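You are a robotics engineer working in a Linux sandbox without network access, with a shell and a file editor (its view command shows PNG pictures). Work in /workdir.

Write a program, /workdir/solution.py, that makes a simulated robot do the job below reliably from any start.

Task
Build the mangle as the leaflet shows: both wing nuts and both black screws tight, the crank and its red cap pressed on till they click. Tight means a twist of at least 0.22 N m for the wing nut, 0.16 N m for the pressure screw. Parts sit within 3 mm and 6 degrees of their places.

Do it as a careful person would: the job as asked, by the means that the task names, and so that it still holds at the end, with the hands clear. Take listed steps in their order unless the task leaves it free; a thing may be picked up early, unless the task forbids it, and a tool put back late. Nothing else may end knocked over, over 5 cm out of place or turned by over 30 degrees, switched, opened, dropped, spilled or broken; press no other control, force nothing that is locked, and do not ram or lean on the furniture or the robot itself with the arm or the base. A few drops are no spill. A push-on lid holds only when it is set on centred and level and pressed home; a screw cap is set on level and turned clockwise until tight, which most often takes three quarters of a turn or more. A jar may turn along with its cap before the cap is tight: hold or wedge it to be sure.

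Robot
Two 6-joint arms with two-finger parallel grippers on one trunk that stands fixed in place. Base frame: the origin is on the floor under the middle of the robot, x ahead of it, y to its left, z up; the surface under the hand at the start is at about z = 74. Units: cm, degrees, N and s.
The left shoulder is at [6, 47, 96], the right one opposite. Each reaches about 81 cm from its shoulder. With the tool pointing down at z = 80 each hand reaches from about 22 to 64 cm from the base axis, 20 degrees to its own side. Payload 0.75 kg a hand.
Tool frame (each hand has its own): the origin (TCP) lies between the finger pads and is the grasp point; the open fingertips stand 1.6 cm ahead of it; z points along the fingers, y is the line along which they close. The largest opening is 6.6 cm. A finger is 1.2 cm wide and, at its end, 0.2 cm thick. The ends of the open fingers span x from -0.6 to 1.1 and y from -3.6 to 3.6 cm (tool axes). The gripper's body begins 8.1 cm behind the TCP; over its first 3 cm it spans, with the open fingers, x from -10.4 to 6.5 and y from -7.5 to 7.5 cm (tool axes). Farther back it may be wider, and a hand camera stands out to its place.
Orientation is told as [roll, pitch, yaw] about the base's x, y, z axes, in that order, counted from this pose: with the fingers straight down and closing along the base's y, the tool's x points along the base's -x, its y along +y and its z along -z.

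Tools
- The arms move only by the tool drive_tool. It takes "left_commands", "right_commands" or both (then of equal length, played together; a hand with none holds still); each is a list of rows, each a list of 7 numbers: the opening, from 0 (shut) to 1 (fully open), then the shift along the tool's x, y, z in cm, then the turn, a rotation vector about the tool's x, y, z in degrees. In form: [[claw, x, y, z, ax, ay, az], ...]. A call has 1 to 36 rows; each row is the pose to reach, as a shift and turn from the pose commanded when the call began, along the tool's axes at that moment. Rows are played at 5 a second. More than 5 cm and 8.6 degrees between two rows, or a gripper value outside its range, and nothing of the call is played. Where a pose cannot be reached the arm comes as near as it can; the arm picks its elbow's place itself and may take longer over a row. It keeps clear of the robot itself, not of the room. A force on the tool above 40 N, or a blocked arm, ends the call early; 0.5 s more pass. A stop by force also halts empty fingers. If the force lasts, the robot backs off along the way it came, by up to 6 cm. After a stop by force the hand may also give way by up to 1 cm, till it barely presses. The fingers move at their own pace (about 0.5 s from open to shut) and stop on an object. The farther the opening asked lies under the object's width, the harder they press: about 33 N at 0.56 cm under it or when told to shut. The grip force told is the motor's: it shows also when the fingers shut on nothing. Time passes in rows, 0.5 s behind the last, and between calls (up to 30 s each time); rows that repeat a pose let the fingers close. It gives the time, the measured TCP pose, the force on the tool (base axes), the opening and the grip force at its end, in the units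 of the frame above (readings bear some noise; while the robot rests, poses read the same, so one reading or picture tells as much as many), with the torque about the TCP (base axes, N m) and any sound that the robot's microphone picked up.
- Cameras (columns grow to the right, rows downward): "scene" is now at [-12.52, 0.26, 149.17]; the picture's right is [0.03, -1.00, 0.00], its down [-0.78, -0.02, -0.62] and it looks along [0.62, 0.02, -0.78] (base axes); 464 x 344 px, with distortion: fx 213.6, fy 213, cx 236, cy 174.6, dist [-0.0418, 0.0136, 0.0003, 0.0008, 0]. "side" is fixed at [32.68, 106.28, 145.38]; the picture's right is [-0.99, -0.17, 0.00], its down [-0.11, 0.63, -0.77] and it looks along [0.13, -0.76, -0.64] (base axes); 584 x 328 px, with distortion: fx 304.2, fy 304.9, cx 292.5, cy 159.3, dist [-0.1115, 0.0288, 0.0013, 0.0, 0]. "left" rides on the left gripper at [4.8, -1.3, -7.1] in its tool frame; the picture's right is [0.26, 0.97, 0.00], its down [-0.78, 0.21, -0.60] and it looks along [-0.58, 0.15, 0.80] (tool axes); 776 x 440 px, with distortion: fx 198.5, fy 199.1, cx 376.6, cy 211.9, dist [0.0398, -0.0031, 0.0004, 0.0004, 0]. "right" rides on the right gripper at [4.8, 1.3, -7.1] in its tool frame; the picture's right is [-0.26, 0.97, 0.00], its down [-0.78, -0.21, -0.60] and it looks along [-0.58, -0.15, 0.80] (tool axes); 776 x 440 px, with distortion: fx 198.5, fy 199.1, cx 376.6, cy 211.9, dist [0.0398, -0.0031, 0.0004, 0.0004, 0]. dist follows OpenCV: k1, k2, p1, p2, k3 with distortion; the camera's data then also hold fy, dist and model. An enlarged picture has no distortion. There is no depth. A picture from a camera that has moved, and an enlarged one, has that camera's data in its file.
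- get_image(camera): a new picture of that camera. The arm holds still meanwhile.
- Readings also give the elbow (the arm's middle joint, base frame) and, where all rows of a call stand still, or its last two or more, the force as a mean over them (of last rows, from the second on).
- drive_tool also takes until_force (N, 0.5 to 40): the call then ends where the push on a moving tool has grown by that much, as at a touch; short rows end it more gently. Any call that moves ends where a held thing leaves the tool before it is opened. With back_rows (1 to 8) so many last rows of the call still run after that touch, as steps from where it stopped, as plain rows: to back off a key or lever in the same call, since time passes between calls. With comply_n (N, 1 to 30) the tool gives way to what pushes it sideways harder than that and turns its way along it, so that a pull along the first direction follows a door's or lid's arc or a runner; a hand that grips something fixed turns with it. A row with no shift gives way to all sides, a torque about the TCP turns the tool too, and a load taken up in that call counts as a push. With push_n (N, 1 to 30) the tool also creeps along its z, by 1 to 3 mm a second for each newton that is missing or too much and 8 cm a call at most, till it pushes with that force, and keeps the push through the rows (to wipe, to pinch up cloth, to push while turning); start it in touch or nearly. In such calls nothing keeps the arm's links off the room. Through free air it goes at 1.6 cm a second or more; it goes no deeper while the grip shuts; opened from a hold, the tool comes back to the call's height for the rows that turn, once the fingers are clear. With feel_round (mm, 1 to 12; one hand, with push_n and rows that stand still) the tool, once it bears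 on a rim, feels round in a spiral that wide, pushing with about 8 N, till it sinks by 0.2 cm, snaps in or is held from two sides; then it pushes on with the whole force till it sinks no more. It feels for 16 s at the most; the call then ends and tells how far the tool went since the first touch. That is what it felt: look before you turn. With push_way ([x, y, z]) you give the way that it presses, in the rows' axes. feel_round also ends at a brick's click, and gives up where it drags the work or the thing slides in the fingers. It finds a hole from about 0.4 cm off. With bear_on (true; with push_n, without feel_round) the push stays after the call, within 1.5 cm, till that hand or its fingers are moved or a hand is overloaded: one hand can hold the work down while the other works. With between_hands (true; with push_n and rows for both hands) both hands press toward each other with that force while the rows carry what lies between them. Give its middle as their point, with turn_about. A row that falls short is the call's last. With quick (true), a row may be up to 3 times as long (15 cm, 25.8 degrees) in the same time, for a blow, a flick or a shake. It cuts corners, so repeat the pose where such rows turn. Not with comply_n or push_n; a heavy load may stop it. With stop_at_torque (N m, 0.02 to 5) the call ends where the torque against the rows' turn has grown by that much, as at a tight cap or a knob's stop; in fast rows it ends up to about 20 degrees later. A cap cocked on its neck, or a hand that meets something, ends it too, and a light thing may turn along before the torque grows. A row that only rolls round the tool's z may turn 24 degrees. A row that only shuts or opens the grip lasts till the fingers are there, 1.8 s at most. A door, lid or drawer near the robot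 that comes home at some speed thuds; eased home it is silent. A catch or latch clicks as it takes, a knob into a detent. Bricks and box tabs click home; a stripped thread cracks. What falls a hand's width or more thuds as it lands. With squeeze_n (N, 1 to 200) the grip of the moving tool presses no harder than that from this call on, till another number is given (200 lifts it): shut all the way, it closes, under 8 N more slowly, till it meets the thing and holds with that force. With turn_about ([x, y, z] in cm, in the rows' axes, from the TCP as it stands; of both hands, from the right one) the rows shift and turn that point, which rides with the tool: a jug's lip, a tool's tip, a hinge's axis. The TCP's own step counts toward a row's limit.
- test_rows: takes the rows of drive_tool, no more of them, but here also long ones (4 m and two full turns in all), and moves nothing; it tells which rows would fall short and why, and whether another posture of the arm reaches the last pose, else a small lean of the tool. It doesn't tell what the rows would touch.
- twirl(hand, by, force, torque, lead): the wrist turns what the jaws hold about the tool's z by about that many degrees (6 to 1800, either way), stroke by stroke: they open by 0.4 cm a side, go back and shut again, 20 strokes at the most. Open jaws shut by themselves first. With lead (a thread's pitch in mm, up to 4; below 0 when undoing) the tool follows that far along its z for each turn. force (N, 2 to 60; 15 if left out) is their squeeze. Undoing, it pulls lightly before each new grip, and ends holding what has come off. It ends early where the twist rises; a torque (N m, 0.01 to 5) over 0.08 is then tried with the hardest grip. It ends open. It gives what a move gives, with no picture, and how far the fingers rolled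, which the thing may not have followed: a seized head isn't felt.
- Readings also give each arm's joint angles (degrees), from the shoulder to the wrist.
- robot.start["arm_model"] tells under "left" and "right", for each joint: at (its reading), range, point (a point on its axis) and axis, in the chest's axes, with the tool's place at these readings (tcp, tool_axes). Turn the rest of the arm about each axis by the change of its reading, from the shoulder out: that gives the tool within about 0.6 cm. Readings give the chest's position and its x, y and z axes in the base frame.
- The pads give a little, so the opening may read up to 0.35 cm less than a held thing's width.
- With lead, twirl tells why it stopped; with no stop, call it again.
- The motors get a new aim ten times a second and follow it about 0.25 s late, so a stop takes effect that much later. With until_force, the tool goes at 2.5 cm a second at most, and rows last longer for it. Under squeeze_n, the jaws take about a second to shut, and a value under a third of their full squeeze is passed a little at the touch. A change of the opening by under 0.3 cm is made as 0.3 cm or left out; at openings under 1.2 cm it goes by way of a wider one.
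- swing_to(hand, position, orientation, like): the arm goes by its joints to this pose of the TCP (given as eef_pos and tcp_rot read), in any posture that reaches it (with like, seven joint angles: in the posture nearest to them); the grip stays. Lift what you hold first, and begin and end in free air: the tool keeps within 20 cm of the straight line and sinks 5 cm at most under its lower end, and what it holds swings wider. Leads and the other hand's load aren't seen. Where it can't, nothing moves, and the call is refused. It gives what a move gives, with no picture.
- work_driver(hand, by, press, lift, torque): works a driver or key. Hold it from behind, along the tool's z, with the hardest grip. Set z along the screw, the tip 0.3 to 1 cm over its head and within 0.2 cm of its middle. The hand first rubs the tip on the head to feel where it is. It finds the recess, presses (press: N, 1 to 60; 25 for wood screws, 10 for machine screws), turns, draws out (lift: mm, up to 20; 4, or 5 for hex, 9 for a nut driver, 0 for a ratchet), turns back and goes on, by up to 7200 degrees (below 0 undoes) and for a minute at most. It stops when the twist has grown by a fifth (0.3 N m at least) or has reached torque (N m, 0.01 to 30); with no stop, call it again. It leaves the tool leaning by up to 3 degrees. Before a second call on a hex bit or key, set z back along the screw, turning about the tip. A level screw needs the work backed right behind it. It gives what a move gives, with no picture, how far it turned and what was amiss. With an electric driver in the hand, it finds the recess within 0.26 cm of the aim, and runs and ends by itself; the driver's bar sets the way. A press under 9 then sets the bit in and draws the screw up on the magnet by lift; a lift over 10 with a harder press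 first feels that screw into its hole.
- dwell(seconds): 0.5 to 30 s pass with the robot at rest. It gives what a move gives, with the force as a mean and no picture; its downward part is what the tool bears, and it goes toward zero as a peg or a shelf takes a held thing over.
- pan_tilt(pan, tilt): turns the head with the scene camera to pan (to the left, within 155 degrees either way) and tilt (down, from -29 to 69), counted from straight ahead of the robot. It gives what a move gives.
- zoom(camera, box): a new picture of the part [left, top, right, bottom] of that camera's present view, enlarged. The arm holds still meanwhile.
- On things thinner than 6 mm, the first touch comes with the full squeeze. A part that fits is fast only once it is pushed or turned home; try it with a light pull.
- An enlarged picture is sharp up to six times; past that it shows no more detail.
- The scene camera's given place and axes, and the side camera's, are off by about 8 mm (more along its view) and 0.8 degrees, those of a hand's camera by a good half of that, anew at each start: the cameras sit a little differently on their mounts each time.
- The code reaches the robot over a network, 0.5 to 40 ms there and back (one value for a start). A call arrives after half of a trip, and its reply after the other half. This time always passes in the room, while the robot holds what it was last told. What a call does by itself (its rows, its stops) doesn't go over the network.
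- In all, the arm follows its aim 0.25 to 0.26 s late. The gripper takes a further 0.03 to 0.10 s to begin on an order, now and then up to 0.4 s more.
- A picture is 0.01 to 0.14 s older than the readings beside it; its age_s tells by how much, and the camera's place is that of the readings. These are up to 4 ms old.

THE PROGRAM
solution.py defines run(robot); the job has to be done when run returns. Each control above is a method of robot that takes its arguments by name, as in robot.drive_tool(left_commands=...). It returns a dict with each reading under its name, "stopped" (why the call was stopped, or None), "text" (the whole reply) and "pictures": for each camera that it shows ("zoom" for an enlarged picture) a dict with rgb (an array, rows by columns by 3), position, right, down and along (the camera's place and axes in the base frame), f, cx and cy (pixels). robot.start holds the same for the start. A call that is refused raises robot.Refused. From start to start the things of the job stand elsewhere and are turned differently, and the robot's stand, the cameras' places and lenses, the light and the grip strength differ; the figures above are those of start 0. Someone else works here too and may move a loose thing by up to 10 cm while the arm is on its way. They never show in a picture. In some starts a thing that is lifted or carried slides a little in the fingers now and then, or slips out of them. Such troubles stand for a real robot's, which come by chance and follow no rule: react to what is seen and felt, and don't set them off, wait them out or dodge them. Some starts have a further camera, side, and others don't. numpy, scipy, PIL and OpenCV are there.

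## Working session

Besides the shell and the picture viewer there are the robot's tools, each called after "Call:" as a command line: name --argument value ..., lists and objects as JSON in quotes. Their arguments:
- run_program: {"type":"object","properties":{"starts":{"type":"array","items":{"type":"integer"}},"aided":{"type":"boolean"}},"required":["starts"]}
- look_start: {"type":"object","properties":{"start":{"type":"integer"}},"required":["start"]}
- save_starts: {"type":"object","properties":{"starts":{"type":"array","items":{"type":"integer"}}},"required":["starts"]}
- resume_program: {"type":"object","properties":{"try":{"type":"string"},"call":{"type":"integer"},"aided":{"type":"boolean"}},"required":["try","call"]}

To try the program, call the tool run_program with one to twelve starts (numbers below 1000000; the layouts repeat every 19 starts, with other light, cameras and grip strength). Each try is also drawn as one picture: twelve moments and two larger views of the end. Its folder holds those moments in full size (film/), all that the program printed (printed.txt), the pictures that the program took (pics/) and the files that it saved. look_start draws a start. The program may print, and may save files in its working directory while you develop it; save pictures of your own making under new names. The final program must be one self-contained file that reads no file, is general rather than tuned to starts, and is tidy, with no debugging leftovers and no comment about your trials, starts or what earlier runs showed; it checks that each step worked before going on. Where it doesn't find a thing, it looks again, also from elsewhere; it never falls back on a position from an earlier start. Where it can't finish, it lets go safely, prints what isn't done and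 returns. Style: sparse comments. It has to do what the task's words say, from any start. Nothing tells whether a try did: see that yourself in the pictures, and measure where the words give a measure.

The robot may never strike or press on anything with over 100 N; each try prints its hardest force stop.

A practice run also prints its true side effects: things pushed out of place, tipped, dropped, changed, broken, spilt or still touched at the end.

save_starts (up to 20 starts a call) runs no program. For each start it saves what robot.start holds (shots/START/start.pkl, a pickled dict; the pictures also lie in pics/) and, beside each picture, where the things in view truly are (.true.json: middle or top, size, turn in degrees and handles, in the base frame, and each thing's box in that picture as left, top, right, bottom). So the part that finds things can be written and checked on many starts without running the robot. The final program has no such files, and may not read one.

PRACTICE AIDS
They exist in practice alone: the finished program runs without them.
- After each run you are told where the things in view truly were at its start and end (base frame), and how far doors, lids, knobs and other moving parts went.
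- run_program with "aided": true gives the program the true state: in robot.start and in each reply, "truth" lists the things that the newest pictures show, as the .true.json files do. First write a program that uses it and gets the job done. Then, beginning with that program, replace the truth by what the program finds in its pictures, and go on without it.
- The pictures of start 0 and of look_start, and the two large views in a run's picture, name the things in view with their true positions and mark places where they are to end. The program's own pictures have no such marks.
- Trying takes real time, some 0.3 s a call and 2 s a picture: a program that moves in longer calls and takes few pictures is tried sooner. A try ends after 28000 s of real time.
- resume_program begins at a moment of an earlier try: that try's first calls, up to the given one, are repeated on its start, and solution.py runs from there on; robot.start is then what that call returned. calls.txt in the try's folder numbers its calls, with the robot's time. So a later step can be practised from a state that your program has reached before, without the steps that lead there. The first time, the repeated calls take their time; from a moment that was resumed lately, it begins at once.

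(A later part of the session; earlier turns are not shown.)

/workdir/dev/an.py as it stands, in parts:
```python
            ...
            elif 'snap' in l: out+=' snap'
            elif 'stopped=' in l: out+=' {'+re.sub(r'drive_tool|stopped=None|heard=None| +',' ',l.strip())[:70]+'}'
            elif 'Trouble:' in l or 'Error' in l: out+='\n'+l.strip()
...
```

```bash
cd /workdir/dev; for s in 1 2 4 5 6 8; do echo == $s; grep -v 'calibrate\|search\|survey\|spot\|holds' ../runs/073_start$s/log.txt | sed 's/settle.*//; s/est \[[^]]*\]//; s/stopped=None//' | cut -c1-120 | tr '\n' ';' | sed 's/  */ /g' | cut -c1-2400; echo; done
```

```text
== 1
[29 62s] shift board by left to [52. 56.] 165 lean 0 tilt 180 to 180 span 5.8 5.8;[40 76s] take board left miss [-0.15 -0.29 -0.11 0.17 -0.21 0.22] opening 5.71 ;[48 82s] TRUE shifted board tilt 180 | feed board [52.0, 57.2, 74.5] tilt 0;[48 82s] overturn left [41.5 60. 74. ];[57 96s] take board left miss [ 0.04 0.05 -0.15 0.08 0.23 -0.31] opening 3.73 ;[64 108s] arc [-0.02 -0. -0.18] f [ 3.4 1.5 -1.4] o 3.8 <12>;[66 110s] arc [ 0.15 -0.03 0.1 ] f [1.1 0.8 0.2] o 3.8 <13>;[68 111s] arc [ 0.18 0.22 -0.01] f [-0.8 -0.7 1.4] o 3.8 <14>;[76 128s] side -1 136.7014839805184 [(0.13, 277), (0.14, 293)] <17>;[79 139s] side -1 18.62900101382333 [(0.65, 336), (0.56, 361)] <18>;[79 139s] shift board by left to [49. 58.] -15 lean 0 tilt 180 to 180 span 5.8 5.8;[88 151s] take board left miss [-0.1 0.14 -0.1 0.09 -0.16 -0.63] opening 5.71 ;[97 158s] TRUE shifted board tilt 180 | feed board [49.1, 58.2, 74.5] tilt 180;[97 158s] overturn left [49. 78. 74.];[99 163s] shift board by left to [49. 58.] -15 lean 0 tilt 180 to 180 span 5.8 5.8;[109 176s] take board left miss [ 0.08 -0.14 0. -0.06 0.23 0.33] opening 5.71 ;[118 184s] TRUE shifted board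 tilt 180 | feed board [48.7, 58.1, 74.5] tilt 180;[118 184s] overturn left [49. 78. 74.];[125 194s] take board left miss [-0.15 -0.02 0.05 -0.1 -0.08 0.07] opening 3.76 ;[133 207s] arc [-0.08 0.01 0.05] f [ 1.8 3.3 -0.7] o 3.8 <26>;[135 209s] arc [-0.05 -0.12 -0.11] f [-0.5 -0.2 0.9] o 3.8 <27>;[137 210s] arc [0.14 0.07 0.12] f [-0.8 -2.4 1.6] o 3.8 <28>;[145 223s] side 1 None [(0.83, 161), (0.42, 149)] <31>;[147 227s] side 1 -46.124913260573614 [(0.49, 297), (0.6, 266)] <32>;[148 227s] TRUE shifted board tilt 0 | feed board [49.1, 79.5, 74.5] tilt 0;[148 227s] overturn left [46. 67.5 74. ];[158 238s] take board left miss [-0.42 0.74 -0.12 -0.92 -0.48 -0.03] opening 3.76 ;[165 249s] arc [0.07 0.03 0.21] f [ 2. 1.6 -0.8] o 3.8 <35>;[167 251s] arc [0.1 0.01 0.1 ] f [-0.2 0.2 1. ] o 3.8 <36>;[169 252s] arc [0.08 0.02 0.18] f [-1.2 -2.3 1.2] o 3.8 <37>;[177 268s] side -1 118.84915880722772 [(0.14, 280), (0.38, 297)] <40>;[179 276s] side -1 0.7766758405326641 [(0.84, 326), (0.65, 349)] <41>;[180 276s] TRUE shifted board tilt 0 | feed board [45.0, 67.0, 74.5] tilt 180;

== 2
[29 63s] shift board by left to [44. 78.] -165 lean 0 tilt 180 to 180 span 5.8 5.8;[37 74s] take board left miss [-0.13 -0.05 -0.05 -0.06 -0.17 -0.02] opening 5.71 ;[45 81s] TRUE shifted board tilt 180 | feed board [45.0, 78.6, 74.5] tilt 0;[45 81s] overturn left [35.5 70.5 74. ];[47 86s] shift board by left to [44. 78.] -165 lean 0 tilt 180 to 180 span 5.8 5.8;[56 98s] take board left miss [ 0.06 -0.05 0.05 0.15 -0.02 0.34] opening 5.72 ;[64 104s] TRUE shifted board tilt 180 | feed board [44.8, 78.7, 74.5] tilt 0;[64 104s] overturn left [35.5 70.5 74. ];[74 116s] take board left miss [-0.28 0.42 -0.1 -0.87 -0.52 -0.57] opening 3.76 ;[81 128s] arc [-0.05 0.01 0.52] f [-1.5 -1.8 1.7] o 3.8 <15>;[83 130s] arc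 [-0.04 -0.14 0.19] f [-1.5 -3.1 0.4] o 3.79 <16>;[85 131s] arc [0.07 0.11 0.02] f [-1.9 -4.2 0. ] o 3.79 <17>;[93 144s] side 1 -59.48926871848274 [(0.66, 344), (0.83, 319)] <20>;[96 153s] side 1 58.58321821737024 [(0.65, 293), (0.83, 273)] <21>;[96 153s] overturn left [35.5 70.5 74. ];[104 161s] take board left miss [ 0.03 0.08 -0.04 -0.07 0.09 -0.01] opening 3.76 ;[111 172s] arc [-0.02 0.06 0.12] f [-1.1 -1.1 2.5] o 3.8 <24>;[113 174s] arc [ 0.04 0.07 -0.17] f [-1.5 -2.1 -0.3] o 3.79 <25>;[115 176s] arc [-0.15 -0. -0.16] f [-2.9 -3.4 0.8] o 3.8 <26>;[123 189s] side 1 -59.37573457119335 [(0.77, 345), (0.45, 325)] <29>;[126 198s] side 1 58.696752364659595 [(0.77, 291), (0.61, 270)] <30>;[127 198s] TRUE shifted board tilt 0 | feed board [34.6, 70.2, 74.5] tilt 0;[127 198s] overturn left [53.5 67.5 74. ];[137 210s] take board left miss [ 0.22 -0.1 0.06 -0.06 -0.11 1.14] opening 3.76 ;[144 222s] arc [0.26 0.12 0.29] f [1.2 0.6 1.2] o 3.8 <33>;[146 223s] arc [-0.03 -0.03 -0.19] f [ 0.9 -0.5 1. ] o 3.79 <34>;[148 225s] arc [0.11 0.08 0.01] f [-0.7 -1.2 1.1] o 3.8 <35>;[156 239s] side 1 30.53409665500795 [(0.67, 361), (0.84, 337)] <38>;[158 242s] side 1 None [(0.73, 198), (0.85, 187)] <39>;[158 242s] overturn left [53.5 67.5 74. ];[167 255s] take board left miss [ 0.11 -0.11 0.01 -0.01 0.05 -0.22] opening 3.76 ;[174 268s] arc [-0.1 0.07 -0.04] f [1.9 2.8 0.4] o 3.8 <42>;[176 269s] arc [-0.13 -0.1 -0.16] f [-0.1 1. 1.7] o 3.79 <43>;[178 271s] arc [ 0.04 -0.08 0.22] f [-1.3 -2.3 1.6] o 3.8 <44>;[186 283s] side 1 None [(0.85, 158), (0.47, 146)] <47>;[188 288s] side 1 -61.777602186968444 [(0.76, 285), (0.62, 266)] <48>;[189 288s] TRUE shifted board tilt 0 | feed boa

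== 4
[29 63s] shift board by left to [48. 66.] 180 lean 0 tilt 180 to 180 span 5.8 5.8;[38 76s] take board left miss [-0.14 0.02 -0. 0.03 0.02 0.22] opening 5.72 ;[47 82s] TRUE shifted board tilt 180 | feed board [48.3, 67.0, 74.5] tilt 0;[47 82s] overturn left [49. 69. 74.];[57 95s] take board left miss [-0.42 0.23 0.07 -0.61 -0.5 -0.65] opening 3.74 ;[65 108s] arc [ 0.17 -0.04 0.52] f [1.3 1.8 1.7] o 3.78 <12>;[67 110s] arc [ 0.37 -0.02 0.06] f [0.4 0.6 0.5] o 3.78 <13>;[69 111s] arc [0.16 0.13 0.24] f [-0.7 -1.8 0.9] o 3.82 <14>;[77 127s] side 1 31.49470411273455 [(0.23, 355), (0.28, 338)] <17>;[79 129s] side 1 None [(0.68, 200), (0.86, 189)] <18>;[79 129s] overturn left [49. 69. 74.];[88 142s] take board left miss [ 0.02 -0.03 0.08 0.02 -0. 0.3 ] opening 3.74 ;[96 155s] arc [ 0.14 -0.14 0.16] f [2.4 1.4 0.1] o 3.78 <21>;[98 156s] arc [ 0.09 -0. -0. ] f [0.1 0.7 0.6] o 3.82 <22>;[100 158s] arc [ 0.27 -0.01 0.09] f [-1. -1.8 1.9] o 3.82 <23>;[108 172s] side 1 None [(0.8, 182), (0.47, 170)] <26>;[110 176s] side 1 -31.75626604224156 [(0.53, 285), (0.46, 265)] <27>;[111 176s] TRUE shifted board tilt 0 | feed board [50.3, 70.1, 74.5] tilt 0;[111 176s] shift board by left to [55. 57.] 165 lean 0 tilt 180 to 180 span 5.8 5.8;[120 187s] take board left miss [ 0.05 -0.03 0.03 -0.07 0.33 -0.11] opening 5.72 ;[129 195s] TRUE shifted board tilt 180 | feed board [56.0, 57.9, 74.5] tilt 0;[129 195s] overturn left [56.5 58.5 74. ];[140 210s] take board left miss [ 0.22 0.39 0.13 -0.51 0.34 0.2 ] opening 3.78 ;[147 222s] arc [0.15 0.38 0.6 ] f [2.2 2.4 2. ] o 3.78 <32>;[149 223s] arc [ 0.02 0.06 -0.04] f [ 1. -0.3 1.1] o 3.78 <33>;[151 225s] arc [0.23 0.31 0.15] f [-1.6 -1.1 1.1] o 3.78 <34>;[159 239s] note Bump();[159 239s] back off;[160 240s] shift board by left to [56. 58.] 180 lean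 0 tilt 0 to 0 span 5.8 5.8;[168 248s] take board left miss [ 0. -0.07 0.05 0.07 -0.08 -0.37] opening 5.72 ;[176 255s] TRUE shifted board tilt 0 | feed board [57.6, 57.2, 74.5] tilt 180;

== 5
[29 62s] shift board by left to [52. 58.] 165 lean 0 tilt 180 to 180 span 5.8 5.8;[36 72s] take board left miss [ 0.06 -0.05 0.07 -0.14 0.29 -0.47] opening 5.71 ;[44 79s] TRUE shifted board tilt 180 | feed board [53.0, 59.1, 74.5] tilt 0;[44 79s] overturn left [52. 60. 74.];[53 93s] take board left miss [ 0.01 -0.06 0. 0.07 -0.37 0.27] opening 3.76 ;[60 106s] arc [-0.02 -0.08 0.1 ] f [ 2.6 2. -0.8] o 3.8 <12>;[62 107s] arc [ 0.06 -0.22 0.14] f [-0.1 0.9 1.5] o 3.8 <13>;[64 109s] arc [ 0.3 -0.18 0.12] f [-1.5 -1.4 1.3] o 3.8 <14>;[72 123s] side 1 15.146218174131384 [(0.65, 329), (0.82, 305)] <17>;[74 126s] side 1 None [(0.66, 201), (0.88, 187)] <18>;[74 126s] overturn left [53.5 60. 74. ];[84 140s] take board left miss [ 0.07 -0.02 -0.04 -0.06 -0.19 -0.17] opening 3.76 ;[91 152s] arc [-0.01 0.21 0.07] f [2.2 2.4 0.3] o 3.8 <21>;[93 154s] arc [-0.13 -0. 0.02] f [ 1.4 -1. 0.6] o 3.8 <22>;[95 156s] arc [0.12 0.03 0.01] f [-2.1 -2.1 1.5] o 3.8 <23>;[103 168s] side 1 None [(0.87, 169), (0.46, 158)] <26>;[105 173s] side 1 -61.36853656214202 [(0.82, 293), (0.66, 275)] <27>;[106 173s] TRUE shifted board tilt 0 | feed board [55.2, 60.0, 74.5] tilt 0;[106 173s] shift board by left to [49. 51.] 150 lean 0 tilt 180 to 180 span 5.8 5.8;[116 186s] take board left miss [ 0.06 -0.06 0.02 0.12 0.23 -0.56] opening 5.71 ;[124 193s] TRUE shifted board tilt 180 | feed board [49.9, 51.6, 74.5] tilt 0;[124 193s] overturn left [49. 52.5 74. ];[133 207s] take board left miss [-0.09 0.02 -0.05 0.13 -0.15 0.33] opening 3.76 ;[140 220s] arc [0.12 0.03 0.17] f [ 2.7 1.6 -0.2] o 3.8 <32>;[142 222s] arc [0.19 0.02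 0.1 ] f [ 0.2 -0.1 1. ] o 3.8 <33>;[144 223s] arc [0.09 0.16 0.11] f [-1.6 -1.8 1.1] o 3.8 <34>;[152 236s] side -1 None [(0.88, 194), (0.58, 208)] <37>;[154 240s] side -1 0.6436658989713824 [(0.85, 322), (0.56, 336)] <38>;[154 240s] overturn left [46. 52.5 74. ];[163 253s] take board left miss [-0.1 -0.14 -0.02 -0.27 -0.22 -0.04] opening 3.76 ;[170 266s] arc [0.18 0. 0.07] f [2. 0.5 0. ] o 3.8 <41>;[172 267s] arc [-0.06 0.09 0.14] f [0.7 0.8 1.2] o 3.8 <42>;[174 269s] arc [0.03 0.23 0.16] f [-1.2 -1.5 0.4] o 3.8 <43>;[182 282s] side 1 None [(0.88, 173), (0.48, 161)] <46>;[184 286s] side 1 -60.8880039252463 [(0.81, 294), (0.66, 275)] <47>;[185 286s] TRUE shifted board tilt 0 | feed board [47.4, 53.0, 74.5] tilt 0;

== 6
[29 63s] shift board by left to [42. 68.] -120 lean 0 tilt 180 to 180 span 5.8 5.8;[38 75s] take board left miss [ 0.17 -0.07 0.09 0.07 -0.07 0.45] opening 5.71 ;[46 83s] TRUE shifted board tilt 180 | feed board [39.9, 68.0, 74.5] tilt 0;[46 83s] overturn left [40. 67.5 74. ];[56 98s] take board left miss [-0.01 -0.09 -0.1 -0.02 0.07 0.08] opening 3.76 ;[63 110s] arc [0.01 0.07 0.23] f [-1.2 -2.2 2. ] o 3.79 <12>;[65 112s] arc [ 0.08 -0.12 -0.1 ] f [-2.1 -2.9 0.5] o 3.79 <13>;[67 114s] arc [ 0.01 0.02 -0.01] f [-3. -3.3 1.4] o 3.79 <14>;[75 129s] side -1 59.25215665006981 [(0.54, 280), (0.16, 299)] <17>;[78 137s] side -1 -58.82032631662522 [(0.22, 325), (0.41, 354)] <18>;[78 137s] shift board by left to [40. 68.] -120 lean 0 tilt 180 to 180 span 5.8 5.8;[86 151s] take board left miss [-0.02 0.08 0.09 -0.08 0.04 0.06] opening 5.71 ;[94 158s] TRUE shifted board tilt 180 | feed board [38.8, 68.2, 74.5] tilt 180;[94 158s] overturn left [40. 67.5 74. ];[105 173s] take board left miss [ 0.26 0.43 -0.11 -0.71 0.31 -0.23] opening 3.74 ; [107] drive_tool stopped=stopped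 in row 6 (left hand): the held thing left the tool; the commanded pose is now the mea;[107 176s] recover board near [37.55 57.23 74. ];[117 195s] side 1 -88.6129362858272 [(0.67, 360), (0.86, 335)] <24>;[120 208s] side 1 29.45955065002579 [(0.49, 297), (0.62, 276)] <25>;[120 208s] overturn left [40. 69. 74.];[128 221s] take board left miss [-0.02 -0.03 -0.08 -0.09 -0.08 0.28] opening 3.76 ;[135 234s] arc [-0.16 0.26 -0.07] f [-1.5 -1.2 1.3] o 3.79 <28>;[137 236s] arc [-0.12 -0. -0. ] f [-2.6 -3.1 -0.2] o 3.79 <29>;[139 237s] arc [-0.05 -0.06 -0. ] f [-2.5 -3.7 1. ] o 3.79 <30>;[147 253s] side 1 -59.76954449364642 [(0.16, 358), (0.16, 329)] <33>;[150 261s] side 1 58.30294244220654 [(0.82, 292), (0.63, 272)] <34>;[151 261s] TRUE shifted board tilt 0 | feed board [38.4, 68.7, 74.5] tilt 0;[151 261s] shift board by left to [58. 57.] 165 lean 0 tilt 180 to 180 span 5.8 5.8;[158 272s] take board left miss [-0.03 0.05 0.08 -0.31 -0.08 -0.14] opening 5.71 ;[166 279s] TRUE shifted board tilt 180 | feed board [57.8, 58.1, 74.5] tilt 0;[166 279s] overturn left [55. 66. 74.];[174 292s] take board left miss [ 0.15 0.05 0.03 -0.18 0.09 0.28] opening 3.76 ;[182 305s] arc [-0.04 -0.18 -0.11] f [-3.5 -1.7 0.3] o 3.79 <39>;[184 307s] arc [ 0.03 -0.03 -0. ] f [-2. -2.8 0.5] o 3.79 <40>;[186 308s] arc [ 0. -0.16 -0.09] f

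== 8
[30 63s] shift board by left to [48. 78.] 180 lean 0 tilt 180 to 180 span 5.8 5.8;[37 74s] take board left miss [-0.07 0.03 -0.06 -0.2 -0.23 -0.14] opening 5.72 ;[46 81s] TRUE shifted board tilt 180 | feed board [47.2, 79.1, 74.5] tilt 0;[46 81s] overturn left [37. 82.5 74. ];[55 93s] take board left miss [-0.32 0.95 -0.26 -1.39 -0.58 -0.47] opening 3.78 ;[62 104s] arc [-0.02 0.02 -0. ] f [-4.4 -1.1 0.6] o 3.8 <12>;[64 106s] arc [-0.04 -0.13 -0. ] f [-4.4 -2.4 1. ] o 3.8 <13>;[66 107s] arc [-0.05 -0.07 -0.15] f [-4.5 -2.2 1. ] o 3.8 <14>;[74 118s] side -1 None [(0.81, 148), (0.53, 163)] <17>;[76 120s] side -1 None [(0.88, 105), (0.5, 118)] <18>;[76 120s] shift board by left to [44. 82.] -165 lean 0 tilt 180 to 180 span 5.8 5.8;[83 130s] take board left miss [ 0.07 -0.04 0.11 -0.11 0.1 -0.54] opening 5.72 ;[92 139s] TRUE shifted board tilt 180 | feed board [43.8, 83.6, 74.5] tilt 180;[92 139s] overturn left [37. 82.5 74. ];[101 151s] take board left miss [-0.19 0.09 0.02 0.16 -0.31 0.1 ] opening 3.76 ;[108 162s] arc [ 0.05 -0.23 -0.02] f [-2.8 -2.8 1.5] o 3.8 <23>;[110 164s] arc [ 0.03 -0.09 -0.08] f [-3.8 -1.7 0.2] o 3.8 <24>;[112 165s] arc [-0.04 0.03 -0.11] f [-4.7 -1.8 0.9] o 3.8 <25>;[120 177s] side 1 None [(0.87, 118), (0.38, 113)] <28>;[122 179s] side 1 None [(0.8, 160), (0.45, 146)] <29>;[123 179s] TRUE shifted board tilt 0 | feed board [37.0, 83.7, 74.5] tilt 0;[123 179s] overturn left [46. 67.5 74. ]; [132] drive_tool stopped=stopped in row 1 (left hand): the force on the tool passed its limit at 45 N (the readings ar;[132 191s] note Bump();[132 191s] back off;[133 192s] overturn left [46. 67.5 74. ];[145 202s] take board left miss [-0.35 0.91 -0.15 -1.27 -0.63 -0.45] opening 3.76 ;[152 215s] arc [ 0.01 -0.09 0.15] f [ 2.1 2.2 -0.7] o 3.78 <33>;[154 216s] arc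 [-0.03 -0.12 0.14] f [-0.1 1. 1.4] o 3.8 <34>;[156 218s] arc [-0.09 -0.07 0.23] f [-1. -1.8 1.1] o 3.8 <35>;[164 234s] side -1 118.70463408513095 [(0.77, 267), (0.6, 288)] <38>;[166 241s] side -1 0.6321511184358706 [(0.84, 317), (0.65, 338)] <39>;[166 241s] overturn left [46. 66. 74.];[176 251s] take board left miss [-0.03 0.09 -0.11 0.41 -0.11 0.12] opening 3.76 ;[183 264s] arc [0.02 0.08 0.26] f [0.7 1.7 1.3] o 3.8 <42>;[185 265s] arc [ 0.05 0.03 -0.02] f [0.2 0.7 0.6] o 3.8 <43>;[187 266s] arc [0.23 0.18 0.06] f [-1. -2.4 1.3] o 3.8 <44>;[195 279s] side 1 None [(0.86, 154), (0.45, 142)] <47>
```

```bash
cd /workdir/dev; wc -l *.py | tail -40; ls /workdir/runs | tail -12
```

```text
    13 t19.py
    16 t2.py
    11 t20.py
    18 t21.py
    45 t22.py
     9 t23.py
     8 t24.py
    19 t25.py
    10 t26.py
    10 t27.py
    58 t3.py
    10 t30.py
     9 t4.py
    18 t40.py
    12 t41.py
     8 t42.py
    14 t43.py
    27 t44.py
    12 t45.py
     4 t46.py
    12 t47.py
    12 t48.py
     4 t49.py
    13 t5.py
    16 t50.py
    17 t51.py
    17 t52.py
     6 t53.py
    15 t54.py
     8 t55.py
    24 t6.py
    38 t7.py
    10 t8.py
    11 t9.py
    13 tows.py
    21 truth.py
   433 vis.py
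   239 walk.py
   342 world.py
  4820 total
071_start1
071_start2
072_start20
072_start21
072_start23
072_start24
073_start1
073_start2
073_start4
073_start5
073_start6
073_start8
```

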